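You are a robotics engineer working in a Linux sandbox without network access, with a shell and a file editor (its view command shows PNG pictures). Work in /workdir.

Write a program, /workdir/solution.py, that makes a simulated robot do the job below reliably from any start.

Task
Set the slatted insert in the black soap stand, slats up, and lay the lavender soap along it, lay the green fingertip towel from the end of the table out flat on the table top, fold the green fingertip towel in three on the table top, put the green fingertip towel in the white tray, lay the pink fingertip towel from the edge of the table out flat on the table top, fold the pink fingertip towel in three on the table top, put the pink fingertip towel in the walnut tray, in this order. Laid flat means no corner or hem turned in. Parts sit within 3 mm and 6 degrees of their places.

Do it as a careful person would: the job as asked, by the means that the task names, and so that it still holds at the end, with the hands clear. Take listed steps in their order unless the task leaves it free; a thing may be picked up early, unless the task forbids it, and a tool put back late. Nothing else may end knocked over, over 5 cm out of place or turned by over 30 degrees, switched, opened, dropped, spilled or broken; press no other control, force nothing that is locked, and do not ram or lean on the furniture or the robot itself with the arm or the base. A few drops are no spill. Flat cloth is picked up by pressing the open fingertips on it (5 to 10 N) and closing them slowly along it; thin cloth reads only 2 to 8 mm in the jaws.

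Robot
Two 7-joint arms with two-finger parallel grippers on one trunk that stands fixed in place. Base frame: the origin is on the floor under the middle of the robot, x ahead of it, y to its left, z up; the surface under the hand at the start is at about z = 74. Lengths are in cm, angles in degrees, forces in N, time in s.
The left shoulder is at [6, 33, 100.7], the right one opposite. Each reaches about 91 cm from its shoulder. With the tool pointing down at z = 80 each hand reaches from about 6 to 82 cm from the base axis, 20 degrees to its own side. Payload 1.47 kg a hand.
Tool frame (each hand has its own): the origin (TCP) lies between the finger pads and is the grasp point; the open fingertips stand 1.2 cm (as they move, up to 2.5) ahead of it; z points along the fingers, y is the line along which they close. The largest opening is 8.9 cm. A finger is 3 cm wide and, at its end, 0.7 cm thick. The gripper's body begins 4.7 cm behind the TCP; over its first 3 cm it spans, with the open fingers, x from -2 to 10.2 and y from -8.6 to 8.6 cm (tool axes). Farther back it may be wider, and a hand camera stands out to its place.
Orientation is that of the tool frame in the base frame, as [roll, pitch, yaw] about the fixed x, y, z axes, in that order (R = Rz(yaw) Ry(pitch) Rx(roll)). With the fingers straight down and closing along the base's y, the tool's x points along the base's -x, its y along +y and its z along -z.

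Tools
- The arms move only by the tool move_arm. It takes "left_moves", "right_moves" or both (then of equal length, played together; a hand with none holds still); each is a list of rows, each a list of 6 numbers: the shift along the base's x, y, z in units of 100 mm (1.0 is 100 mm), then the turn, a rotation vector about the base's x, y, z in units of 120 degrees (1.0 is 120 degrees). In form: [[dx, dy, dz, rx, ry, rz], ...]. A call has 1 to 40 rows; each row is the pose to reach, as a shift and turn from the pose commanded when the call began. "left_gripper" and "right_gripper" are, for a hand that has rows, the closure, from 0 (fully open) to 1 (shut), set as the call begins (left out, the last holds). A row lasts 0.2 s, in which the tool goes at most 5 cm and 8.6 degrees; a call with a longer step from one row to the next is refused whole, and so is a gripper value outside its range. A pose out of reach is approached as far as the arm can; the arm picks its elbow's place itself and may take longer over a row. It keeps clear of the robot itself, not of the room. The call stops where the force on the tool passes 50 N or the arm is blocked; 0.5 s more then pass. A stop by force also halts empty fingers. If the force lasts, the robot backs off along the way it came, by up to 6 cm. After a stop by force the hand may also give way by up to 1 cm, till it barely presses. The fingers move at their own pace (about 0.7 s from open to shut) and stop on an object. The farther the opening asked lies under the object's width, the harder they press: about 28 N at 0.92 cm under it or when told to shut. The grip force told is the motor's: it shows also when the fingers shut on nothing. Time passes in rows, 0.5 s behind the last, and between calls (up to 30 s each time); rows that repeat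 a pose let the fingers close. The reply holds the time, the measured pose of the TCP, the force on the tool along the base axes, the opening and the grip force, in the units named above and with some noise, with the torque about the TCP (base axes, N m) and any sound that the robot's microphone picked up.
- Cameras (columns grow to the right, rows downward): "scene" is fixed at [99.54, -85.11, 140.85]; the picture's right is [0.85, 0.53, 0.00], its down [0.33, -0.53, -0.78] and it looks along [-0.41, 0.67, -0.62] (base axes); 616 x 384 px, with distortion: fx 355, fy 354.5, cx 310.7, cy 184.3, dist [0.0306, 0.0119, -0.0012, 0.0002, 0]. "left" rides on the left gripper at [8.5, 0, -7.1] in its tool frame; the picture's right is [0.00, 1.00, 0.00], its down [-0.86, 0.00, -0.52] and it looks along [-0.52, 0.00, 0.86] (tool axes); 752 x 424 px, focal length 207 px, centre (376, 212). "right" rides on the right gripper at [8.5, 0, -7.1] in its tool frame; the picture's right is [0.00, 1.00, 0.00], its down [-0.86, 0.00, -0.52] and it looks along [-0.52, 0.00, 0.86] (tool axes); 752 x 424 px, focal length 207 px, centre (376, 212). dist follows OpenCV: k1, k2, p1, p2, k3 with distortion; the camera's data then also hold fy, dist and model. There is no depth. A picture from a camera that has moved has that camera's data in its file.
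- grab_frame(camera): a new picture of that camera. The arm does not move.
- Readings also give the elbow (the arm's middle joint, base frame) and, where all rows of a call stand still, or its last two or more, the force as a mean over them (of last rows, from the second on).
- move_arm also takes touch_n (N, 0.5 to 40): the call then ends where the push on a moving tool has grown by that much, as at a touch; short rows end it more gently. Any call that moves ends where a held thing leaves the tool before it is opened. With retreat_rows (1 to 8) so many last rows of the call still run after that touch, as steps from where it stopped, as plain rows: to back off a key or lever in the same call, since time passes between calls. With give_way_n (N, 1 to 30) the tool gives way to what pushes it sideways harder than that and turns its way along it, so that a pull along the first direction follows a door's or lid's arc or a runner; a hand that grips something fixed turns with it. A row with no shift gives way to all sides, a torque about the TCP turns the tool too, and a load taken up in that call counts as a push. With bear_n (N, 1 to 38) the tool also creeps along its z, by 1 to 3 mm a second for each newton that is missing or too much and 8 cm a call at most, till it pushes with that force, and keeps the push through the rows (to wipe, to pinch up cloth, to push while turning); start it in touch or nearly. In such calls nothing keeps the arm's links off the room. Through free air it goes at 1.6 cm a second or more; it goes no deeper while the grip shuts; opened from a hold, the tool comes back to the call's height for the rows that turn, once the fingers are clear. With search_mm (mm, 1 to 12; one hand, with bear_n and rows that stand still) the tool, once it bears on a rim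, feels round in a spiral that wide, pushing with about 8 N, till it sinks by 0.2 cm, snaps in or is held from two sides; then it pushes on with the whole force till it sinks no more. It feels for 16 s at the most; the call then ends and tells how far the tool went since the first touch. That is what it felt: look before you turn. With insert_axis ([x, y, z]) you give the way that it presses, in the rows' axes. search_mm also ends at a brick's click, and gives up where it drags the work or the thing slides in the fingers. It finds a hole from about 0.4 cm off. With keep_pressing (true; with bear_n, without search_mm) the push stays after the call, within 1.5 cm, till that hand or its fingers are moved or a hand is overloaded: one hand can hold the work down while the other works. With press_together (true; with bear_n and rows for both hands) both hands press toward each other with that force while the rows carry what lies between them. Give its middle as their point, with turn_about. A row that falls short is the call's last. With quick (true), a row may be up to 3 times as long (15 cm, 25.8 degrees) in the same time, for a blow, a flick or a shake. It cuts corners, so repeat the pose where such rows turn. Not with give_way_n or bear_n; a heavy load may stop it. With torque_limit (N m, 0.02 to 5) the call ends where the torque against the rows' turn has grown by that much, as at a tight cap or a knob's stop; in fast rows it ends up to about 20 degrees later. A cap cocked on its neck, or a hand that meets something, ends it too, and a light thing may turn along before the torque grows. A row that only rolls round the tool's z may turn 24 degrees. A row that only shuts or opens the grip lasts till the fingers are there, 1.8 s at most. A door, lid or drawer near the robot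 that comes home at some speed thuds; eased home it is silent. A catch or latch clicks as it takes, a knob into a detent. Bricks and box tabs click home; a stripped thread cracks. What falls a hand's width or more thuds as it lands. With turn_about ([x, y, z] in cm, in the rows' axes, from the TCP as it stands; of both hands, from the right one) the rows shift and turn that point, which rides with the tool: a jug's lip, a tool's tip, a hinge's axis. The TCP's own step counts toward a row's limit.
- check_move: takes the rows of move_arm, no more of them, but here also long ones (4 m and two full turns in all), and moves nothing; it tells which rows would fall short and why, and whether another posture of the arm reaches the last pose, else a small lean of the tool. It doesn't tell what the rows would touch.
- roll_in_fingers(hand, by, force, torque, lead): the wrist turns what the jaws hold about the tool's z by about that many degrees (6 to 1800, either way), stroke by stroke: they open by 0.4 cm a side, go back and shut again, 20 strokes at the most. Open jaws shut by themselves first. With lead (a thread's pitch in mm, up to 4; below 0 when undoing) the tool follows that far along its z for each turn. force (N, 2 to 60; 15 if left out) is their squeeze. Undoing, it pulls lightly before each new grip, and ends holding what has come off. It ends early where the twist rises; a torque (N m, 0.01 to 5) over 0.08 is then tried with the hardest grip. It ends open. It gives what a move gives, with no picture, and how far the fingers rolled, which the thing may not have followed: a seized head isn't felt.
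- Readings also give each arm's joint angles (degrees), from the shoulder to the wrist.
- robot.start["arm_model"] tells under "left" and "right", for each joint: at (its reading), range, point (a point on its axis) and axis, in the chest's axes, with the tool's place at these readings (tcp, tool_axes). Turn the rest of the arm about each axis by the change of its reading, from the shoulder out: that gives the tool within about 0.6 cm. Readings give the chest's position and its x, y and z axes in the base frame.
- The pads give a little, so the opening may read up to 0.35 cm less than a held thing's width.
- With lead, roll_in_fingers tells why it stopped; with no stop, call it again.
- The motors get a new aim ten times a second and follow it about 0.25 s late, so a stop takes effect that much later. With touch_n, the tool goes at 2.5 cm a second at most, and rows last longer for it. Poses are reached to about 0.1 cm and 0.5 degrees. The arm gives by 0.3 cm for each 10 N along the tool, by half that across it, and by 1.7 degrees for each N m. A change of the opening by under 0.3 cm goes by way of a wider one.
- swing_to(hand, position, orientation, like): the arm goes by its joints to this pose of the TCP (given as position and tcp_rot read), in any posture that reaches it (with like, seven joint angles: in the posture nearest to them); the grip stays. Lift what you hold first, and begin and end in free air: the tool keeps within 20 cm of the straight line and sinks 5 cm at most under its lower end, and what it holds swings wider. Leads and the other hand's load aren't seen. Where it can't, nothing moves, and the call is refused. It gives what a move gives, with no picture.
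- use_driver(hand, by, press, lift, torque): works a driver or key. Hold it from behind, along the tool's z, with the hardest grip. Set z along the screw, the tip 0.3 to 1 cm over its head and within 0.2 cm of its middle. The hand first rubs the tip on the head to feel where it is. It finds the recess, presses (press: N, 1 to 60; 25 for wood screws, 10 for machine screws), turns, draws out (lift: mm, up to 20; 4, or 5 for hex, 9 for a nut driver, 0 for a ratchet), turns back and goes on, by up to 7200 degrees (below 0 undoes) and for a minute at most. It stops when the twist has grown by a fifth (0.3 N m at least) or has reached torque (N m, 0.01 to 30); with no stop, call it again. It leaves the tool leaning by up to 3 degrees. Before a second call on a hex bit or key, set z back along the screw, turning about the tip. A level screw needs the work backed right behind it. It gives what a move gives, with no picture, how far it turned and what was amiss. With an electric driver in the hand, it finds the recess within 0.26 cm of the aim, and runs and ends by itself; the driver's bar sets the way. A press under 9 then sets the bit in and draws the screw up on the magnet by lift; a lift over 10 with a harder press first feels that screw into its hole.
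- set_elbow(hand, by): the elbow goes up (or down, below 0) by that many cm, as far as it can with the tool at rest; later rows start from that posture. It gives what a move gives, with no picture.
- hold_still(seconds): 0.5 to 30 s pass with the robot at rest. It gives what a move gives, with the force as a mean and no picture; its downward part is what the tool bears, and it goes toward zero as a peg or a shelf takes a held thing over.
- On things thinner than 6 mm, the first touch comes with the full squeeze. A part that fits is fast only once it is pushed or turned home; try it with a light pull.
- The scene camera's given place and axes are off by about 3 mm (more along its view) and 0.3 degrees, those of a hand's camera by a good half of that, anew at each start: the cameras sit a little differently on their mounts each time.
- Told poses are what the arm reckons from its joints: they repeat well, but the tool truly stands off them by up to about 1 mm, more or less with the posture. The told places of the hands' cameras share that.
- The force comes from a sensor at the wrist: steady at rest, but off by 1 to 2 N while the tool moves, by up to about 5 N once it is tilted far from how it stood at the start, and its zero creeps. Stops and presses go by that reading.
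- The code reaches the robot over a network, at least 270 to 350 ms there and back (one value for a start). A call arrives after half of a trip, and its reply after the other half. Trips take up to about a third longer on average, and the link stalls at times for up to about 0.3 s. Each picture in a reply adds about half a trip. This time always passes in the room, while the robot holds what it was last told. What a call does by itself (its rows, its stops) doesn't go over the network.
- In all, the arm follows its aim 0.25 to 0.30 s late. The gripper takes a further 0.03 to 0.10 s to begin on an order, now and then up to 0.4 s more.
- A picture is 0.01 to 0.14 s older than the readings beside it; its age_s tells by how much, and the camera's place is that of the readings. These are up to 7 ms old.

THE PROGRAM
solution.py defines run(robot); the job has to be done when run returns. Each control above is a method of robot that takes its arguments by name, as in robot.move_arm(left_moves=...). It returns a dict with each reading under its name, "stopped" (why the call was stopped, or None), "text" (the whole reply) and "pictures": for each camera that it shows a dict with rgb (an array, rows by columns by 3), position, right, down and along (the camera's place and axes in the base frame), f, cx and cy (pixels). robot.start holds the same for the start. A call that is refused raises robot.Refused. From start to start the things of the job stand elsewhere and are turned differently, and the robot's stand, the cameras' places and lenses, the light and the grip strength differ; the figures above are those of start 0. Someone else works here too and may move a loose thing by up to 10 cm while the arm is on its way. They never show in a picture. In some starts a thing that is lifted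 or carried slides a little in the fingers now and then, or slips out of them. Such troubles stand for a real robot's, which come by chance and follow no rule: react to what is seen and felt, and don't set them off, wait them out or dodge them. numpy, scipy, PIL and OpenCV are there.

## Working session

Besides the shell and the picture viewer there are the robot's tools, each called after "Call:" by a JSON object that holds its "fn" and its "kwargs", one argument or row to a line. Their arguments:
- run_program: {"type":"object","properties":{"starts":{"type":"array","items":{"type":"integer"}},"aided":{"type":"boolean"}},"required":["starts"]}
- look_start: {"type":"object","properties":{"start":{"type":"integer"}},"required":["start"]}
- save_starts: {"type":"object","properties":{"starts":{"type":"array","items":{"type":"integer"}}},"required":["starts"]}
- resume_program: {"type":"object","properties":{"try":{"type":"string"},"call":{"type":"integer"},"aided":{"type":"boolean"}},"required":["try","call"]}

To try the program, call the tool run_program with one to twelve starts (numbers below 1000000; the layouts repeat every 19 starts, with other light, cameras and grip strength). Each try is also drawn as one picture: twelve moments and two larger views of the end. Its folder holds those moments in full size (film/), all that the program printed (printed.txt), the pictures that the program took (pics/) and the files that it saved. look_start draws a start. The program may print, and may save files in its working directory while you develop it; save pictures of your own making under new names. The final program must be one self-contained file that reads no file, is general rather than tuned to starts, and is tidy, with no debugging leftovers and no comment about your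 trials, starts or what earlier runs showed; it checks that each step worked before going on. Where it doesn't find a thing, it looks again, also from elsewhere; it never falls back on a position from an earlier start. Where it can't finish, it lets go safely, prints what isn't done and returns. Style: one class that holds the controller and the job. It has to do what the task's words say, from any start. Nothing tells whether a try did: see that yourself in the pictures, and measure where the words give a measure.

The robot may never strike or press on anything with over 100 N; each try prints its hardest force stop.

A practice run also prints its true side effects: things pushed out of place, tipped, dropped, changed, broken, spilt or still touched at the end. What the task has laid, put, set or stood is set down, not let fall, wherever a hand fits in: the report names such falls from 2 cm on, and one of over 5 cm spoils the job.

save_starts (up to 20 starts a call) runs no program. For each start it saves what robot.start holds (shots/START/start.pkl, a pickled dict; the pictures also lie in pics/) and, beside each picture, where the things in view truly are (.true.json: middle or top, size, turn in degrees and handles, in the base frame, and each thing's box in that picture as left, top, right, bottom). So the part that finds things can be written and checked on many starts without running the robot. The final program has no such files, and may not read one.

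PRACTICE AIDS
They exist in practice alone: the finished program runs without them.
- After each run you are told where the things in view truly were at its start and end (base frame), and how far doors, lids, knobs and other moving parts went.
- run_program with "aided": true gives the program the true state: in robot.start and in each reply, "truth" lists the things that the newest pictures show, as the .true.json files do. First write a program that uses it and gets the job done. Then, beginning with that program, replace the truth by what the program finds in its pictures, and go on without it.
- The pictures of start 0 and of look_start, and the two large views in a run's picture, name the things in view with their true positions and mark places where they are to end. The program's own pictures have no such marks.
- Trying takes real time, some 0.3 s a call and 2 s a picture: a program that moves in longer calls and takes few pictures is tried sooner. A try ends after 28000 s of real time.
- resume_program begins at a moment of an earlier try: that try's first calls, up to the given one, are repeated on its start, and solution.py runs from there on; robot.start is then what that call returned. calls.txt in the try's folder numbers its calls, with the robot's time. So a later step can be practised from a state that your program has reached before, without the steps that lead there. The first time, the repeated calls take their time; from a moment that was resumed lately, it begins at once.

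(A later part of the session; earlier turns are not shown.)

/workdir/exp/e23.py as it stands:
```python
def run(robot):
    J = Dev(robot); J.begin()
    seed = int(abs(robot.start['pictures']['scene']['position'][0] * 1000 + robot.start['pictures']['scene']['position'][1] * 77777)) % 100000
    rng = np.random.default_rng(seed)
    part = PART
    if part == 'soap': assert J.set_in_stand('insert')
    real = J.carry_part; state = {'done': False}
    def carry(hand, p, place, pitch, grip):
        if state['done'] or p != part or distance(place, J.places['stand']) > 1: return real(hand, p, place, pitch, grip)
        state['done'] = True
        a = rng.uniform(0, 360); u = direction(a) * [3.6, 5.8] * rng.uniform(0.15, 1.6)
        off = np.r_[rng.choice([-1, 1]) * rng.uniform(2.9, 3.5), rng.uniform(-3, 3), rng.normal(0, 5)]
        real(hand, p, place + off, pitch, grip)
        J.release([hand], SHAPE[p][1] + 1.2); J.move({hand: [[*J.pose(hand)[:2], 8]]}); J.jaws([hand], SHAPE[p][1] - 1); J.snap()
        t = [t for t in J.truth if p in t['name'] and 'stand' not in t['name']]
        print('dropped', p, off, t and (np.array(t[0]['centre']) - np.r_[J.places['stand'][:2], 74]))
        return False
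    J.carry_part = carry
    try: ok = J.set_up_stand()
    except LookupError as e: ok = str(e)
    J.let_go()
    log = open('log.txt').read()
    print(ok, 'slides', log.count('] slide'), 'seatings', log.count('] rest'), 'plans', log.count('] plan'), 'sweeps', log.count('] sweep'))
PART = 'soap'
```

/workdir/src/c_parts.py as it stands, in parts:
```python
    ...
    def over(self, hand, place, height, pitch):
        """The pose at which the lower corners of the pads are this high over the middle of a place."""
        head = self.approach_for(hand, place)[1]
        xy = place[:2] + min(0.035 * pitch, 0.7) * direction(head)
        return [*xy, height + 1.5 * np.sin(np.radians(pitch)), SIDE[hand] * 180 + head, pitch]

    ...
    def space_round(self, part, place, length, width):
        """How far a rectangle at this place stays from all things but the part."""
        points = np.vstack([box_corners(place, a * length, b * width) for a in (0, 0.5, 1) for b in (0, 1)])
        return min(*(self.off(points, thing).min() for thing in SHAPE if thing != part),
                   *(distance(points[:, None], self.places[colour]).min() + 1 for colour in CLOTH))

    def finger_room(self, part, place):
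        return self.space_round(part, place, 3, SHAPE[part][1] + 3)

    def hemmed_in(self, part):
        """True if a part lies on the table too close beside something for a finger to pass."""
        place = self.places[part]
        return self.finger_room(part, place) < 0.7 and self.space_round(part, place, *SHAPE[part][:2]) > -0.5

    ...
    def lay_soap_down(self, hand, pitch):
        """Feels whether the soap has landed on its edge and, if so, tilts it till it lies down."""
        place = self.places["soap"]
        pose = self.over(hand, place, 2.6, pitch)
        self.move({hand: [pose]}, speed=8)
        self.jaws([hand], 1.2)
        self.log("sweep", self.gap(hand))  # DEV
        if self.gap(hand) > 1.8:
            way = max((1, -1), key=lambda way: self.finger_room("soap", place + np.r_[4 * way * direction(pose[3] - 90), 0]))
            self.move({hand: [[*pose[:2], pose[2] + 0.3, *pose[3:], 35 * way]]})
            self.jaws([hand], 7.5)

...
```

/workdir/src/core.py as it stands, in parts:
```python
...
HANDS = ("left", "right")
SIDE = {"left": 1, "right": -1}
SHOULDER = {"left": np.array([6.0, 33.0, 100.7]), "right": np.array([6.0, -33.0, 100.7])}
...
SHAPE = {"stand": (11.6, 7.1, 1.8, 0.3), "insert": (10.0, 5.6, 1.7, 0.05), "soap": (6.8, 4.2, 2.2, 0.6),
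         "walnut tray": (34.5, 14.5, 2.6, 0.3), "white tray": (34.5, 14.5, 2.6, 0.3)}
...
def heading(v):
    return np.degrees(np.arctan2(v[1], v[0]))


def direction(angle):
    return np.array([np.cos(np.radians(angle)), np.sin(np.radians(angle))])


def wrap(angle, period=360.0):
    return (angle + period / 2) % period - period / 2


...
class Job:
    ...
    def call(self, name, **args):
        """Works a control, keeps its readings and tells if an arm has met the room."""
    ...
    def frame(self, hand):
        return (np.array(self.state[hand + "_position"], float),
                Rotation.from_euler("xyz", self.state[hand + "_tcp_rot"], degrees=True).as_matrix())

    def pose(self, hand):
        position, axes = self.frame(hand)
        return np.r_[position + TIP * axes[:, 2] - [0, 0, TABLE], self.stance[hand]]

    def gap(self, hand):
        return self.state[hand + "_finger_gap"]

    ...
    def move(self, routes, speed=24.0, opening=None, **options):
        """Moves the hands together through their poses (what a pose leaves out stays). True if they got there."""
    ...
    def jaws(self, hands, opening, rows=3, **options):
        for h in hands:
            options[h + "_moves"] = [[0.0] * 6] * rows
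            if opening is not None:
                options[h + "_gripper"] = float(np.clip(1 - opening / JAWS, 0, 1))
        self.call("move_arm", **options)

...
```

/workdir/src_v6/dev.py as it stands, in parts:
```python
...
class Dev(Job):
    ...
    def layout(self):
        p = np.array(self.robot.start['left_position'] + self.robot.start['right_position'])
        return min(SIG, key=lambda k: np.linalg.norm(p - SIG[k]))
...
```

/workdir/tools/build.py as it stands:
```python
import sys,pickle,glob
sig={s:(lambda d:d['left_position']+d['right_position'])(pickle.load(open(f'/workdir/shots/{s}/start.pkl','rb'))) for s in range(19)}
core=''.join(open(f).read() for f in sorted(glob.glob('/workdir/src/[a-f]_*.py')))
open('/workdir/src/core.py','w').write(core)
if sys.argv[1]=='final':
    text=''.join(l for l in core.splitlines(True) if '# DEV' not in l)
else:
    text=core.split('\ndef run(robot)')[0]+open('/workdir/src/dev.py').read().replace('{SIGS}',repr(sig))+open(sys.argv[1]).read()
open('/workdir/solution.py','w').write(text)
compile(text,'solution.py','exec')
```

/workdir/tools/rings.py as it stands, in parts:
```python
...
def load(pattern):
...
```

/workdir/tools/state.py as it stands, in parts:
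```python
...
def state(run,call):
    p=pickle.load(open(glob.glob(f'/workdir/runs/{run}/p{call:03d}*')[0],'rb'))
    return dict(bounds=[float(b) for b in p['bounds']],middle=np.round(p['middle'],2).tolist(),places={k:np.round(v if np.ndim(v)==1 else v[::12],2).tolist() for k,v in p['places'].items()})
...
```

Call:
{"fn": "run_program", "kwargs": {
  "starts": [1,4,5,9,12,14],
  "aided": true
}}

```text
start 1: the program ran to its end; ended at 309 s after 149 calls; force stops 0; side effects: none; picture: runs/054_start1/film.png
truly, at the start (base frame, cm): slatted insert middle [58.0, -18.4, 74.8], turned 95.0 degrees; lavender soap middle [72.3, 10.1, 75.1], turned 106.0 degrees; fingertip towel middle [63.7, 25.3, 76.5], its own corners [[68.6, 24.5, 74.3], [63.5, 16.4, 74.3], [56.8, 17.4, 74.3], [71.7, 29.6, 74.3]], 23% lying open; table top top [70.0, -30.5, 74.0], turned -90.0 degrees; tray white top [51.9, -54.0, 74.6], turned 0.0 degrees; fingertip towel middle [40.0, 23.2, 76.0], its own corners [[43.3, 30.8, 74.3], [49.0, 22.9, 74.3], [28.0, 18.2, 74.3], [41.1, 28.4, 76.7]], 34% lying open; tray walnut top [49.9, -34.3, 74.6], turned -5.0 degrees; walnut tray middle [49.9, -34.3, 75.3], turned -5.0 degrees; soap stand middle [67.0, -8.5, 74.9], turned -90.0 degrees; white tray middle [51.9, -54.0, 75.3], turned 0.0 degrees
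truly, at the end (base frame, cm): slatted insert middle [67.1, -8.4, 75.8], turned 90.0 degrees; lavender soap middle [67.0, -8.4, 77.8], turned -90.0 degrees; fingertip towel middle [63.7, 25.3, 76.5], its own corners [[68.6, 24.5, 74.3], [63.5, 16.4, 74.3], [56.8, 17.4, 74.3], [71.7, 29.6, 74.3]], 23% lying open; table top top [70.0, -30.5, 74.0], turned -90.0 degrees; tray white top [51.9, -54.0, 74.6], turned 0.0 degrees; fingertip towel middle [40.0, 23.2, 76.0], its own corners [[43.3, 30.8, 74.3], [49.0, 22.9, 74.3], [28.0, 18.2, 74.3], [41.1, 28.4, 76.7]], 34% lying open; tray walnut top [49.9, -34.3, 74.6], turned -5.0 degrees; walnut tray middle [49.9, -34.3, 75.3], turned -5.0 degrees; soap stand middle [67.0, -8.5, 74.9], turned -90.0 degrees; white tray middle [51.9, -54.0, 75.3], turned 0.0 degrees
dropped soap [-3.46  1.32 -5.83] [-6.82  1.95  2.1 ]
True slides 3 seatings 4 plans 16 sweeps 0

start 4: the program ran to its end; ended at 215 s after 110 calls; force stops 0; side effects: none; picture: runs/054_start4/film.png
truly, at the start (base frame, cm): slatted insert middle [50.8, 7.8, 74.8], turned 95.0 degrees; lavender soap middle [73.0, -6.9, 75.1], turned 41.0 degrees; fingertip towel middle [58.7, 30.4, 76.5], its own corners [[63.5, 29.6, 74.3], [58.5, 21.5, 74.3], [51.8, 22.4, 74.3], [66.7, 34.7, 74.3]], 23% lying open; table top top [65.0, -25.5, 74.0], turned -90.0 degrees; tray white top [44.0, -47.4, 74.6], turned 5.0 degrees; fingertip towel middle [35.0, 28.2, 76.0], its own corners [[38.3, 35.8, 74.3], [44.0, 27.9, 74.3], [23.0, 23.2, 74.3], [36.1, 33.5, 76.7]], 34% lying open; tray walnut top [42.4, -28.3, 74.6], turned 3.0 degrees; walnut tray middle [42.4, -28.3, 75.3], turned 3.0 degrees; soap stand middle [62.0, -3.5, 74.9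], turned -90.0 degrees; white tray middle [44.0, -47.4, 75.3], turned 5.0 degrees
truly, at the end (base frame, cm): slatted insert middle [62.1, -3.5, 75.8], turned 90.0 degrees; lavender soap middle [62.1, -3.6, 77.8], turned 91.0 degrees; fingertip towel middle [58.7, 30.4, 76.5], its own corners [[63.5, 29.6, 74.3], [58.5, 21.5, 74.3], [51.8, 22.4, 74.3], [66.7, 34.7, 74.3]], 23% lying open; table top top [65.0, -25.5, 74.0], turned -90.0 degrees; tray white top [44.0, -47.4, 74.6], turned 5.0 degrees; fingertip towel middle [35.0, 28.2, 76.0], its own corners [[38.3, 35.8, 74.3], [44.0, 27.9, 74.3], [23.0, 23.2, 74.3], [36.1, 33.5, 76.7]], 34% lying open; tray walnut top [42.4, -28.3, 74.6], turned 3.0 degrees; walnut tray middle [42.4, -28.3, 75.3], turned 3.0 degrees; white tray middle [44.0, -47.4, 75.3], turned 5.0 degrees; soap stand middle [62.0, -3.5, 74.9], turned -90.0 degrees
dropped soap [-3.2  -1.6   3.74] [-5.84 -1.63  2.1 ]
True slides 1 seatings 2 plans 13 sweeps 1

start 5: the program ran to its end; ended at 172 s after 96 calls; force stops 0; side effects: none; picture: runs/054_start5/film.png
truly, at the start (base frame, cm): slatted insert middle [61.6, 18.2, 74.8], turned -45.0 degrees; lavender soap middle [76.0, 10.2, 75.1], turned 77.0 degrees; fingertip towel middle [63.7, 35.3, 76.5], its own corners [[68.6, 34.5, 74.3], [63.5, 26.4, 74.3], [56.8, 27.4, 74.3], [71.7, 39.6, 74.3]], 23% lying open; table top top [70.0, -20.5, 74.0], turned -90.0 degrees; tray white top [52.7, -42.6, 74.6], turned 3.0 degrees; fingertip towel middle [40.0, 33.2, 76.0], its own corners [[43.3, 40.8, 74.3], [49.0, 32.9, 74.3], [28.0, 28.2, 74.3], [41.1, 38.4, 76.7]], 34% lying open; tray walnut top [50.4, -22.9, 74.6], turned 7.0 degrees; walnut tray middle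 [50.4, -22.9, 75.3], turned 7.0 degrees; soap stand middle [67.0, 1.5, 74.9], turned -90.0 degrees
truly, at the end (base frame, cm): slatted insert middle [75.0, -6.8, 77.1], turned -166.0 degrees; lavender soap middle [77.5, -5.2, 76.1], turned 98.0 degrees; fingertip towel middle [63.7, 35.3, 76.5], its own corners [[68.6, 34.5, 74.3], [63.5, 26.4, 74.3], [56.8, 27.4, 74.3], [71.7, 39.6, 74.3]], 23% lying open; table top top [70.0, -20.5, 74.0], turned -90.0 degrees; tray white top [52.7, -42.6, 74.6], turned 3.0 degrees; fingertip towel middle [40.0, 33.2, 76.0], its own corners [[43.3, 40.8, 74.3], [49.0, 32.9, 74.3], [28.0, 28.2, 74.3], [41.1, 38.4, 76.7]], 34% lying open; tray walnut top [50.4, -22.9, 74.6], turned 7.0 degrees; walnut tray middle [50.4, -22.9, 75.3], turned 7.0 degrees; white tray middle [52.7, -42.6, 75.3], turned 3.0 degrees; soap stand middle [66.9, 1.5, 74.9], turned -91.0 degrees
dropped soap [ 3.34  0.99 -9.85] [ 5.98 -0.06  2.1 ]
cannot find: soap slides 3 seatings 1 plans 13 sweeps 0

start 9: the program ran to its end; ended at 238 s after 116 calls; force stops 0; side effects: none; picture: runs/054_start9/film.png
truly, at the start (base frame, cm): slatted insert middle [63.8, 15.3, 74.8], turned -13.0 degrees; lavender soap middle [71.7, -13.3, 75.1], turned 40.0 degrees; fingertip towel middle [63.7, 35.3, 76.5], its own corners [[68.6, 34.5, 74.3], [63.5, 26.4, 74.3], [56.8, 27.4, 74.3], [71.7, 39.6, 74.3]], 23% lying open; table top top [70.0, -20.5, 74.0], turned -90.0 degrees; tray white top [51.9, -44.0, 74.6], turned 1.0 degrees; fingertip towel middle [40.0, 33.2, 76.0], its own corners [[43.3, 40.8, 74.3], [49.0, 32.9, 74.3], [28.0, 28.2, 74.3], [41.1, 38.4, 76.7]], 34% lying open; tray walnut top [48.5, -25.0, 74.6],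 turned 0.0 degrees; white tray middle [51.9, -44.0, 75.3], turned 1.0 degrees; blue pyjama top middle [67.4, -75.0, 76.9], its own corners (two of the hem, then the upper outer ends) [[72.2, -77.0, 74.2], [65.6, -76.4, 74.1], [58.8, -77.0, 74.1], [73.9, -71.2, 74.1]], the middle of its top edge [61.9, -73.5, 76.2], 20% lying open; soap stand middle [67.0, 1.5, 74.9], turned -90.0 degrees
truly, at the end (base frame, cm): slatted insert middle [66.9, 1.6, 75.8], turned -90.0 degrees; lavender soap middle [66.9, 1.7, 77.8], turned 90.0 degrees; fingertip towel middle [63.7, 35.3, 76.5], its own corners [[68.6, 34.5, 74.3], [63.5, 26.4, 74.3], [56.8, 27.4, 74.3], [71.7, 39.6, 74.3]], 23% lying open; table top top [70.0, -20.5, 74.0], turned -90.0 degrees; tray white top [51.9, -44.0, 74.6], turned 1.0 degrees; fingertip towel middle [40.0, 33.2, 76.0], its own corners [[43.3, 40.8, 74.3], [49.0, 32.9, 74.3], [28.0, 28.2, 74.3], [41.1, 38.4, 76.7]], 34% lying open; tray walnut top [48.5, -25.0, 74.6], turned 0.0 degrees; walnut tray middle [48.5, -25.0, 75.3], turned 0.0 degrees; white tray middle [51.9, -44.0, 75.3], turned 1.0 degrees; soap stand middle [66.9, 1.5, 74.9], turned -91.0 degrees
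dropped soap [-3.3   0.75  5.41] [-6.55  0.68  2.1 ]
True slides 2 seatings 4 plans 13 sweeps 0

start 12: the program ran to its end; ended at 1077 s after 512 calls; force stops 0; side effects: none; picture: runs/054_start12/film.png
truly, at the start (base frame, cm): slatted insert middle [51.0, 7.0, 74.8], turned 7.0 degrees; lavender soap middle [53.0, -10.3, 75.1], turned -43.0 degrees; fingertip towel middle [58.7, 30.4, 76.5], its own corners [[63.5, 29.6, 74.3], [58.5, 21.5, 74.3], [51.8, 22.4, 74.3], [66.7, 34.7, 74.3]], 23% lying open; table top top [65.0, -25.5, 74.0], turned -90.0 degrees; tray white top [41.5, -48.8, 74.6], turned -1.0 degrees; fingertip towel middle [35.0, 28.2, 76.0], its own corners [[38.3, 35.8, 74.3], [44.0, 27.9, 74.3], [23.0, 23.2, 74.3], [36.1, 33.5, 76.7]], 34% lying open; tray walnut top [44.6, -27.6, 74.6], turned 9.0 degrees; soap stand middle [62.0, -3.5, 74.9], turned -90.0 degrees; walnut tray middle [44.6, -27.6, 75.3], turned 9.0 degrees
truly, at the end (base frame, cm): slatted insert middle [62.1, -3.4, 75.8], turned -90.0 degrees; lavender soap middle [64.4, -18.8, 75.1], turned 103.0 degrees; fingertip towel middle [58.7, 30.4, 76.5], its own corners [[63.5, 29.6, 74.3], [58.5, 21.5, 74.3], [51.8, 22.4, 74.3], [66.7, 34.7, 74.3]], 23% lying open; table top top [65.0, -25.5, 74.0], turned -90.0 degrees; tray white top [41.5, -48.8, 74.6], turned -1.0 degrees; fingertip towel middle [35.0, 28.2, 76.0], its own corners [[38.3, 35.8, 74.3], [44.0, 27.9, 74.3], [23.0, 23.2, 74.3], [36.1, 33.5, 76.7]], 34% lying open; tray walnut top [44.6, -27.6, 74.6], turned 9.0 degrees; walnut tray middle [44.6, -27.6, 75.3], turned 9.0 degrees; soap stand middle [62.0, -3.5, 74.9], turned -90.0 degrees; white tray middle [41.5, -48.8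, 75.3], turned -1.0 degrees
dropped soap [ 3.18 -0.17 -2.55] [ 5.19 -0.72  2.1 ]
False slides 7 seatings 1 plans 47 sweeps 28

start 14: the program ran to its end; ended at 242 s after 119 calls; force stops 0; side effects: none; picture: runs/054_start14/film.png
truly, at the start (base frame, cm): slatted insert middle [67.2, 23.1, 74.8], turned -61.0 degrees; lavender soap middle [71.4, -10.4, 75.1], turned 173.0 degrees; fingertip towel middle [63.7, 40.4, 76.5], its own corners [[68.5, 39.6, 74.3], [63.5, 31.5, 74.3], [56.8, 32.4, 74.3], [71.7, 44.7, 74.3]], 23% lying open; table top top [70.0, -15.5, 74.0], turned -90.0 degrees; tray white top [51.9, -36.3, 74.6], turned -9.0 degrees; fingertip towel middle [40.0, 38.2, 76.0], its own corners [[43.3, 45.8, 74.3], [49.0, 37.9, 74.3], [28.0, 33.2, 74.3], [41.1, 43.5, 76.7]], 34% lying open; tray walnut top [47.8, -16.2, 74.6], turned -5.0 degrees; walnut tray middle [47.8, -16.2, 75.3], turned -5.0 degrees; soap stand middle [67.0, 6.5, 74.9], turned -90.0 degrees; white tray middle [51.9, -36.3, 75.3], turned -9.0 degrees
truly, at the end (base frame, cm): slatted insert middle [67.1, 6.5, 75.8], turned -90.0 degrees; lavender soap middle [67.0, 6.6, 77.8], turned 90.0 degrees; fingertip towel middle [63.7, 40.4, 76.5], its own corners [[68.5, 39.6, 74.3], [63.5, 31.5, 74.3], [56.8, 32.4, 74.3], [71.7, 44.7, 74.3]], 23% lying open; table top top [70.0, -15.5, 74.0], turned -90.0 degrees; tray white top [51.9, -36.3, 74.6], turned -9.0 degrees; fingertip towel middle [40.0, 38.2, 76.0], its own corners [[43.3, 45.8, 74.3], [49.0, 37.9, 74.3], [28.0, 33.2, 74.3], [41.1, 43.5, 76.7]], 34% lying open; tray walnut top [47.8, -16.2, 74.6], turned -5.0 degrees; walnut tray middle [47.8, -16.2, 75.3], turned -5.0 degrees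; white tray middle [51.9, -36.3, 75.3], turned -9.0 degrees; soap stand middle [67.0, 6.5, 74.9], turned -90.0 degrees
dropped soap [ 3.12  1.12 -0.81] [6.16 1.28 2.1 ]
True slides 3 seatings 2 plans 16 sweeps 0
```

```bash
cd /workdir; grep "\] plan\|\] slide\|\] sweep\|\] close soap\|\] rough soap\|take_part\|lay_soap\|slide_part" runs/054_start12/log.txt | cut -c1-135 | sed -n 11,62p; python3 - <<'EOF'
import pickle,glob
for s in (12,5,4):
  last=None
  for f in sorted(glob.glob(f'/workdir/runs/054_start{s}/p*.pkl')):
    p=pickle.load(open(f,'rb'))
    t=[(t['centre'],t.get('turn', t.get('yaw'))) for t in (p['truth'] or []) if 'lavender' in t['name'] or 'insert' in t['name']]
    if len(t)==2 and t!=last: print(f.split('/')[-1][:4],t[1][0],t[1][1],'' if last and last[0]==t[0] else t[0], end=' | '); last=t
  print()
EOF
```

```text
[ 119  66.7 #28] mv take_part<set_in_stand 6 R[52.9, -10.3, 0.4] F[0.1, 0.0, -0.2] g5.68 
[ 120  68.4 #29] mv take_part<set_in_stand 3 R[52.9, -10.3, 0.4] F[0.1, -0.1, 0.0] g3.2 
[ 123  70.0 #30] mv take_part<set_in_stand 3 R[52.9, -10.3, 0.4] F[0.0, 0.2, -0.1] g5.68 
[ 125  71.2 #31] mv lay_soap_down<take_part 2 R[53.0, -10.4, 2.6] F[0.1, 0.2, -0.3] g5.68 
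[ 127  73.0 #32] mv lay_soap_down<take_part 3 R[53.0, -10.3, 2.6] F[0.2, 0.1, -0.1] g1.19 
[ 127  73.0 #32] sweep 1.19
[ 128  74.3 #33] plan soap right 0 True
[ 147  86.5 #37] close soap 0.36 [ 52.44  -8.42 -40.19] [ 52.97 -10.26 -43.6 ]
[ 147  86.5 #37] rough soap 0.97 [ 46.72  -1.76 -40.  ]
[ 147  86.5 #37] plan soap right 0 True
[ 165  99.3 #41] close soap 1.31 [ 47.31  -2.35 -39.64] [ 47.21  -2.12 -39.15]
[ 165  99.3 #41] rough soap 0.98 [ 47.21  -2.37 -40.  ]
[ 167 101.1 #42] mv take_part<set_in_stand 2 R[47.3, -2.4, 3.3] F[-0.1, 0.1, -0.1] g5.68 
[ 169 103.1 #43] mv take_part<set_in_stand 6 R[47.3, -2.3, 0.4] F[0.2, -0.1, 0.0] g5.68 
[ 172 105.0 #44] mv take_part<set_in_stand 3 R[47.3, -2.3, 0.5] F[-0.1, -0.3, 0.0] g4.19 
[ 191 118.7 #51] plan soap right 0 True
[ 203 125.2 #55] close soap 0.73 [ 64.47  -4.5  -95.68] [ 65.36  -3.3  -90.1 ]
[ 203 125.2 #55] rough soap 0.64 [67.86 -5.3  70.  ]
[ 203 125.2 #55] plan soap right 0 True
[ 214 132.5 #59] close soap 0.99 [66.79 -5.21 88.59] [67.06 -5.55 82.42]
[ 214 132.5 #59] rough soap 0.61 [67.31 -5.05 65.  ]
[ 217 134.5 #60] mv take_part<set_in_stand 2 R[66.9, -5.2, 3.2] F[-0.3, -0.3, -0.1] g5.68 
[ 219 136.2 #61] mv take_part<set_in_stand 6 R[66.9, -5.2, 2.4] F[-0.1, -0.6, 1.3] g5.71 stopped in row 5 (right hand): TOUCH
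[ 221 137.6 #62] plan soap right 0 True
[ 232 144.2 #66] close soap 1.0 [66.88 -5.19 87.5 ] [66.79 -5.21 88.59]
[ 232 144.2 #66] rough soap 0.61 [67.54 -4.96 65.  ]
[ 234 146.1 #67] mv take_part<set_in_stand 2 R[66.9, -5.2, 3.2] F[0.2, 0.0, 0.5] g5.68 
[ 236 147.8 #68] mv take_part<set_in_stand 6 R[67.0, -5.2, 2.5] F[0.2, -0.2, 1.2] g5.68 stopped in row 4 (right hand): TOUCH
[ 237 149.2 #69] plan soap right 0 True
[ 248 155.9 #73] close soap 0.99 [66.8  -5.22 84.62] [66.88 -5.19 87.5 ]
[ 248 155.9 #73] rough soap 0.61 [67.38 -4.94 65.  ]
[ 248 155.9 #73] slide soap [ 1.76 -6.78  0.  ] -2.6239922687452757 1.1629973902619222
[ 252 159.8 #74] mv travel<slide_part 11 L[42.1, 39.1, 25.0] F[-0.1, -0.1, -0.1] g2.48 R[67.9, -4.7, 6.2] F[0.3, -0.1, 0.0] g2.48 
[ 254 161.5 #75] mv slide_part<set_in_stand 11 R[68.0, -4.7, 5.0] F[0.0, -0.2, 0.8] g2.48 stopped in row 5 (right hand): TOUCH
[ 256 163.0 #76] mv slide_part<set_in_stand 3 R[68.2, -4.6, 5.1] F[-0.9, -0.9, 4.2] g2.48 
[ 260 165.6 #77] mv slide_part<set_in_stand 9 R[70.0, -11.2, 5.0] F[0.3, 1.9, 6.2] g2.48 
[ 262 166.6 #78] mv slide_part<set_in_stand 1 R[69.9, -11.4, 5.3] F[0.2, -0.1, 0.3] g2.48 
[ 267 169.5 #80] pic right look_closely<slide_part<set_in_stand []
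[ 267 169.5 #80] close soap 0.71 [ 68.64 -11.25  83.23] [ 68.56 -11.99  84.62]
[ 267 169.5 #80] rough soap 0.59 [ 69.56 -10.99  65.  ]
[ 267 169.5 #80] plan soap right 0 True
[ 279 176.6 #84] close soap 0.76 [ 68.57 -12.09  83.41] [ 68.64 -11.25  83.23]
[ 279 176.6 #84] rough soap 0.6 [ 69.39 -12.    65.  ]
[ 281 178.4 #85] mv take_part<set_in_stand 2 R[68.6, -12.1, 3.2] F[0.3, -0.2, 0.7] g5.68 
[ 283 180.4 #86] mv take_part<set_in_stand 6 R[68.6, -12.1, 0.5] F[0.0, 0.0, 0.2] g5.68 
[ 285 182.3 #87] mv take_part<set_in_stand 3 R[68.6, -12.1, 0.5] F[0.1, 0.0, 0.1] g3.2 
[ 287 184.1 #88] mv take_part<set_in_stand 3 R[68.6, -12.1, 0.5] F[0.1, 0.1, -0.1] g5.68 
[ 288 185.3 #89] mv lay_soap_down<take_part 2 R[68.5, -12.0, 2.6] F[0.4, 0.3, -0.1] g5.68 
[ 290 187.2 #90] mv lay_soap_down<take_part 3 R[68.6, -12.1, 2.6] F[0.0, -0.2, 0.7] g2.21 
[ 290 187.2 #90] sweep 2.21
[ 294 189.0 #91] mv lay_soap_down<take_part 5 R[68.6, -12.1, 3.1] F[0.5, -0.9, 3.8] g2.21 
[ 296 190.8 #92] mv lay_soap_down<take_part 3 R[68.5, -12.1, 2.9] F[0.2, 0.0, 0.3] g7.52 
p004 [53.0, -10.3, 75.1] -43.0 ([51.0, 7.0, 74.8], 7.0) | p014 [53.0, -10.3, 75.1] -43.0 ([62.0, -3.5, 78.7], -90.0) | p020 [53.0, -10.3, 75.1] -43.0 ([62.0, -3.4, 75.8], -90.0) | p035 [47.3, -2.3, 75.1] -39.0  | p049 [67.4, -3.9, 76.1] 85.0  | p064 [67.4, -3.9, 76.1] 85.0 ([62.1, -3.4, 75.8], -90.0) | p080 [69.2, -10.7, 76.1] 84.0  | p095 [68.6, -10.6, 76.1] 91.0  | p108 [67.5, -10.5, 76.1] 94.0  | p121 [68.0, -10.5, 76.1] 97.0  | p134 [68.7, -10.4, 76.1] 102.0  | p143 [67.4, -17.1, 76.1] 102.0  | p158 [67.6, -17.1, 76.1] 103.0  | p171 [68.1, -17.0, 76.1] 103.0  | p186 [68.5, -16.9, 76.1] 104.0  | p199 [68.7, -16.9, 76.1] 105.0  | p212 [69.0, -16.9, 76.1] 105.0  | p225 [68.5, -23.7, 76.1] 104.0  | p240 [67.2, -24.1, 76.1] 103.0  | p253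 [67.4, -23.9, 76.1] 101.0  | p266 [67.8, -23.9, 76.1] 100.0  | p279 [67.9, -24.0, 76.1] 99.0  | p292 [67.3, -17.0, 76.1] 99.0  | p307 [66.2, -17.1, 76.1] 100.0  | p320 [66.5, -17.1, 76.1] 101.0  | p333 [66.7, -16.9, 76.1] 102.0  | p348 [67.0, -16.8, 76.1] 103.0  | p361 [67.7, -16.7, 76.1] 106.0  | p374 [66.5, -17.1, 76.1] 105.0  | p383 [67.0, -24.0, 76.1] 104.0  | p398 [66.8, -24.1, 76.1] 103.0  | p411 [66.7, -24.3, 76.1] 102.0  | p424 [66.5, -24.4, 76.1] 101.0  | p437 [66.2, -24.4, 76.1] 100.0  | p446 [65.0, -17.5, 76.1] 100.0  | p461 [65.1, -17.5, 76.1] 102.0  | p474 [65.2, -17.5, 76.1] 102.0  | p487 [65.3, -17.5, 76.1] 103.0  | p500 [65.5, -17.3, 76.1] 103.0  | p509 [64.4, -18.8, 75.1] 103.0  | 
p004 [76.0, 10.2, 75.1] 77.0 ([61.6, 18.2, 74.8], -45.0) | p014 [76.0, 10.2, 75.1] 77.0 ([66.9, 1.5, 78.7], -90.0) | p020 [76.0, 10.2, 75.1] 77.0 ([67.1, 1.6, 75.8], -90.0) | p029 [71.0, 14.6, 75.1] 78.0  | p041 [72.9, 1.4, 76.1] 84.0 ([67.1, 1.6, 75.8], -91.0) | p054 [72.9, 1.4, 76.1] 84.0 ([65.5, 1.5, 83.5], -90.0) | p059 [72.9, 1.4, 76.1] 84.0 ([65.8, 2.0, 83.4], -94.0) | p064 [72.9, 1.4, 76.1] 84.0 ([66.1, 2.0, 83.3], -97.0) | p071 [77.0, -4.3, 76.1] 84.0 ([69.3, -4.0, 83.9], -99.0) | p073 [77.0, -4.3, 76.1] 84.0 ([70.5, -3.1, 84.1], -100.0) | p078 [77.0, -4.3, 76.1] 84.0 ([70.0, -3.3, 84.2], -97.0) | p085 [77.5, -5.2, 76.1] 98.0 ([75.0, -6.8, 77.1], -166.0) | 
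p004 [73.0, -6.9, 75.1] 41.0 ([50.8, 7.8, 74.8], 95.0) | p014 [73.0, -6.9, 75.1] 41.0 ([62.1, -3.4, 78.5], 91.0) | p020 [73.0, -6.9, 75.1] 41.0 ([62.1, -3.4, 75.8], 91.0) | p034 [56.4, -5.1, 76.1] 100.0 ([62.1, -3.4, 75.8], 90.0) | p060 [56.4, -5.1, 76.1] 100.0 ([62.1, -3.5, 75.8], 90.0) | p076 [50.4, -8.3, 76.1] 87.0  | p094 [50.3, -8.4, 75.1] 88.0  | p101 [62.3, -3.5, 78.8] 90.0  | p107 [62.1, -3.6, 77.8] 91.0  | 
```

```bash
cd /workdir; grep "\] plan\|\] slide\|\] sweep\|\] close soap\|\] rough soap\|take_part\|lay_soap\|slide_part\|\] look" runs/054_start5/log.txt | cut -c1-135 | sed -n 28,80p
```

```text
[ 131  75.0 #35] mv take_part<set_in_stand 6 L[70.9, 14.6, 0.5] F[0.2, 0.2, 0.1] g5.75 
[ 133  76.8 #36] mv take_part<set_in_stand 3 L[70.9, 14.5, 0.5] F[-0.1, 0.1, 0.3] g4.2 
[ 145  86.6 #43] plan soap left 6 True
[ 157  93.4 #47] close soap 0.75 [ 70.22   3.57 -89.57] [ 70.31   2.49 -90.38]
[ 157  93.4 #47] rough soap 0.6 [73.06  1.99 65.  ]
[ 157  93.4 #47] plan soap right 16 False
[ 163  97.5 #49] close soap 1.05 [71.9   0.39 86.91] [72.22  1.43 77.42]
[ 163  97.5 #49] rough soap 0.6 [72.72  0.43 65.  ]
[ 165  99.3 #50] mv take_part<set_in_stand 2 R[72.0, 1.0, 3.8] F[0.2, 0.4, 0.7] g5.67 
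[ 167 101.1 #51] mv take_part<set_in_stand 7 R[72.0, 0.9, 2.6] F[-0.2, 0.0, 0.7] g5.71 stopped in row 5 (right hand): TOUCH
[ 169 102.3 #52] plan soap right 18 False
[ 173 104.5 #54] close soap 0.8 [72.18  0.56 83.63] [71.9   0.39 86.91]
[ 173 104.5 #54] rough soap 0.59 [72.9   0.64 65.  ]
[ 175 106.2 #55] mv take_part<set_in_stand 2 R[72.2, 1.2, 3.6] F[0.5, 0.0, 0.0] g5.67 
[ 177 107.7 #56] mv take_part<set_in_stand 6 R[72.2, 1.2, 3.4] F[-0.2, 0.1, 0.6] g5.67 stopped in row 3 (right hand): TOUCH
[ 179 108.9 #57] plan soap right 18 False
[ 182 110.3 #59] close soap 0.8 [72.11  0.51 83.59] [72.18  0.56 83.63]
[ 182 110.3 #59] rough soap 0.59 [72.93  0.56 65.  ]
[ 185 112.5 #60] mv take_part<set_in_stand 2 R[72.2, 1.1, 3.7] F[0.4, -0.1, 0.1] g5.67 
[ 187 114.0 #61] mv take_part<set_in_stand 7 R[72.3, 1.2, 3.3] F[0.3, 0.2, -0.1] g5.67 stopped in row 3 (right hand): TOUCH
[ 190 115.6 #62] plan soap right 18 False
[ 193 117.0 #64] close soap 0.8 [72.12  0.51 83.72] [72.11  0.51 83.59]
[ 193 117.0 #64] rough soap 0.58 [72.86  0.51 65.  ]
[ 193 117.0 #64] slide soap [ 3.16 -6.24  0.  ] -2.116255833060099 1.227383074133236
[ 197 120.3 #65] mv travel<slide_part 9 L[42.0, 43.1, 25.0] F[0.0, 0.0, 0.1] g2.48 R[73.2, 1.1, 6.2] F[0.1, 0.1, -0.7] g2.52 
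[ 199 122.0 #66] mv slide_part<set_in_stand 11 R[73.3, 1.1, 5.4] F[0.2, 0.1, -0.3] g2.52 stopped in row 5 (right hand): TOUCH
[ 201 123.4 #67] mv slide_part<set_in_stand 3 R[73.5, 1.3, 5.3] F[-0.6, 0.0, 3.9] g2.52 
[ 207 126.0 #68] mv slide_part<set_in_stand 9 R[76.6, -5.1, 5.0] F[0.0, 0.0, 3.1] g2.56 
[ 208 127.0 #69] mv slide_part<set_in_stand 1 R[76.6, -5.1, 5.7] F[0.5, -0.1, -0.2] g2.52 
[ 213 129.6 #71] pic right look_closely<slide_part<set_in_stand []
[ 213 129.6 #71] close soap 0.72 [76.34 -4.89 82.64] [75.28 -5.73 83.72]
[ 213 129.6 #71] rough soap 0.58 [77.28 -4.73 65.  ]
[ 213 129.6 #71] plan soap right 32 False
[ 217 131.6 #73] close soap 0.68 [76.23 -4.8  83.14] [76.34 -4.89 82.64]
[ 217 131.6 #73] rough soap 0.52 [77.09 -4.64 65.  ]
[ 219 133.9 #74] mv take_part<set_in_stand 2 R[76.3, -4.0, 4.0] F[0.3, -0.2, 0.1] g5.67 
[ 223 136.2 #75] mv take_part<set_in_stand 7 R[76.4, -4.0, 2.5] F[0.1, 0.1, 0.2] g5.67 stopped in row 6 (right hand): TOUCH
[ 225 137.5 #76] plan soap right 32 False
[ 228 138.9 #78] close soap 0.68 [76.27 -4.72 83.32] [76.23 -4.8  83.14]
[ 228 138.9 #78] rough soap 0.54 [76.98 -4.8  65.  ]
[ 228 138.9 #78] plan soap right inf False
[ 228 138.9 #78] slide soap [-3.3  -6.18  0.  ] 2.0472063134695855 2.5967085180028526
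[ 233 143.1 #79] mv travel<slide_part 10 L[42.0, 43.0, 25.0] F[0.1, 0.2, -0.1] g2.48 R[77.5, -4.2, 6.4] F[0.3, 0.0, -0.3] g2.56 
[ 235 144.9 #80] mv slide_part<set_in_stand 12 R[77.5, -4.2, 5.3] F[0.0, 0.3, 0.3] g2.56 stopped in row 5 (right hand): TOUCH
[ 237 146.3 #81] mv slide_part<set_in_stand 3 R[77.7, -4.1, 5.3] F[-0.8, -0.4, 4.0] g2.56 
[ 243 149.1 #82] mv slide_part<set_in_stand 10 R[74.9, -10.1, 3.6] F[0.4, 0.5, 0.3] g2.56 
[ 244 151.1 #83] mv slide_part<set_in_stand 2 R[74.9, -10.2, 5.9] F[0.1, -0.1, 0.0] g2.56 
[ 248 153.9 #85] pic right look_closely<slide_part<set_in_stand []
[ 248 153.9 #85] close soap 0.48 [73.01 -9.82 79.98] [ 72.98 -10.9   83.32]
[ 248 153.9 #85] rough soap 0.03 [ 74.98  -0.9  -45.  ]
[ 253 157.9 #87] pic left look_around<look_closely<slide_part []
[ 254 157.9 #88] pic right look_around<look_closely<slide_part []
[ 255 157.9 #88] look soap 0.02 [ 75.25  -2.75 -45.  ]
```

```bash
cd /workdir && cat > exp/e24.py <<'EOF'

def run(robot):
    J = Dev(robot); h = 'right'
    for k in HANDS:
        yaw = heading(-J.frame(k)[1][:, 0]); J.stance[k] = np.array([SIDE[k] * 180 + wrap(yaw - SIDE[k] * 180), 0, 0])
    def tell(w):
        J.call('grab_frame', camera='right')
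        t = [t for t in J.truth if 'lavender' in t['name']]
        print(w, J.pose(h), J.state[h + '_contact_force'], J.gap(h), t and t[0]['centre'])
    p = J.pose(h); tell('start')
    J.move({h: [[*p[:2], p[2] + 0.3, p[3], 0, 35]]}); tell('rolled')
    J.move({h: [[*p[:2], p[2] + 0.3, p[3], 0, 45]]}); tell('rolled')
    J.jaws([h], 4); tell('open4')
    J.jaws([h], 7.5); tell('open')
    J.move({h: [[*p[:2], 9]]}); tell('lifted')
EOF
python3 tools/build.py exp/e24.py; sed -n 88,94p runs/054_start12/calls.txt
```

```text
88 184.1 s move_arm
89 185.3 s move_arm
90 187.2 s move_arm
91 189.0 s move_arm
92 190.8 s move_arm
93 192.1 s move_arm
94 194.4 s move_arm
```

Call:
{"fn": "resume_program", "kwargs": {
  "try": "054_start12",
  "call": 90,
  "aided": true
}}

```text
start 12: the program ran to its end; ended at 200 s after 11 calls; force stops 0; side effects: none; picture: runs/055_start12/film.png
truly, at the start (base frame, cm): slatted insert middle [51.0, 7.0, 74.8], turned 7.0 degrees; lavender soap middle [53.0, -10.3, 75.1], turned -43.0 degrees; fingertip towel middle [58.7, 30.4, 76.5], its own corners [[63.5, 29.6, 74.3], [58.5, 21.5, 74.3], [51.8, 22.4, 74.3], [66.7, 34.7, 74.3]], 23% lying open; table top top [65.0, -25.5, 74.0], turned -90.0 degrees; tray white top [41.5, -48.8, 74.6], turned -1.0 degrees; fingertip towel middle [35.0, 28.2, 76.0], its own corners [[38.3, 35.8, 74.3], [44.0, 27.9, 74.3], [23.0, 23.2, 74.3], [36.1, 33.5, 76.7]], 34% lying open; tray walnut top [44.6, -27.6, 74.6], turned 9.0 degrees; soap stand middle [62.0, -3.5, 74.9], turned -90.0 degrees; walnut tray middle [44.6, -27.6, 75.3], turned 9.0 degrees
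truly, at the end (base frame, cm): slatted insert middle [62.1, -3.4, 75.8], turned -90.0 degrees; lavender soap middle [68.1, -10.7, 75.1], turned 81.0 degrees; fingertip towel middle [58.7, 30.4, 76.5], its own corners [[63.5, 29.6, 74.3], [58.5, 21.5, 74.3], [51.8, 22.4, 74.3], [66.7, 34.7, 74.3]], 23% lying open; table top top [65.0, -25.5, 74.0], turned -90.0 degrees; fingertip towel middle [35.0, 28.2, 76.0], its own corners [[38.3, 35.8, 74.3], [44.0, 27.9, 74.3], [23.0, 23.2, 74.3], [36.1, 33.5, 76.7]], 34% lying open; tray walnut top [44.6, -27.6, 74.6], turned 9.0 degrees; soap stand middle [62.0, -3.5, 74.9], turned -90.0 degrees; walnut tray middle [44.6, -27.6, 75.3], turned 9.0 degrees
start [ 68.62 -12.09   2.61 -96.9    0.     0.  ] [0.0, -0.2, 0.7] 2.21 [68.8, -10.7, 76.1]
rolled [ 68.6  -12.09   2.86 -96.9    0.    35.  ] [0.2, 0.2, 0.3] 2.21 [69.0, -10.7, 76.4]
rolled [ 68.67 -12.31   2.9  -96.9    0.    45.  ] [-0.1, -0.2, 0.1] 2.21 [69.1, -10.9, 76.5]
open4 [ 68.55 -12.03   2.89 -96.9    0.    45.  ] [0.3, -0.1, -0.4] 4.03 [68.6, -10.7, 76.1]
open [ 68.56 -12.06   2.89 -96.9    0.    45.  ] [-0.1, -0.3, -0.4] 7.52 [67.7, -10.7, 75.5]
lifted [ 68.64 -12.13   9.09 -96.9    0.    45.  ] [-0.2, 0.0, -0.3] 7.52 [68.1, -10.7, 75.1]
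```

```bash
cd /workdir && python3 - <<'EOF'
p='src/c_parts.py'
s=open(p).read()
s=s.replace('''            way = max((1, -1), key=lambda way: self.finger_room("soap", place + np.r_[4 * way * direction(pose[3] - 90), 0]))
            self.move({hand: [[*pose[:2], pose[2] + 0.3, *pose[3:], 35 * way]]})
''','''            roll = np.copysign(45, (SHOULDER[hand][:2] - pose[:2]) @ direction(pose[3] - 90))
            self.move({hand: [[*pose[:2], pose[2] + 0.3, *pose[3:], roll]]})
''')
s=s.replace('''        place = self.places["soap"]
        pose = self.over(hand, place, 2.6, pitch)
''','''        pose = self.over(hand, self.places["soap"], 2.6, pitch)
''')
s=s.replace("and self.space_round(part, place, *SHAPE[part][:2]) > -0.5","and self.space_round(part, place, 0, 0) > 0")
open(p,'w').write(s)
s=open('exp/e23.py').read()
s=s.replace("part = PART","part = 'soap' if J.layout() in (1, 5, 12, 14) else 'insert'")
s=s.replace("rng.uniform(2.9, 3.5)","rng.uniform(2.9, 3.5 if part == 'soap' else 4.8)")
open('exp/e25.py','w').write(s)
EOF
python3 tools/build.py exp/e25.py
```

```text
(no output)
```

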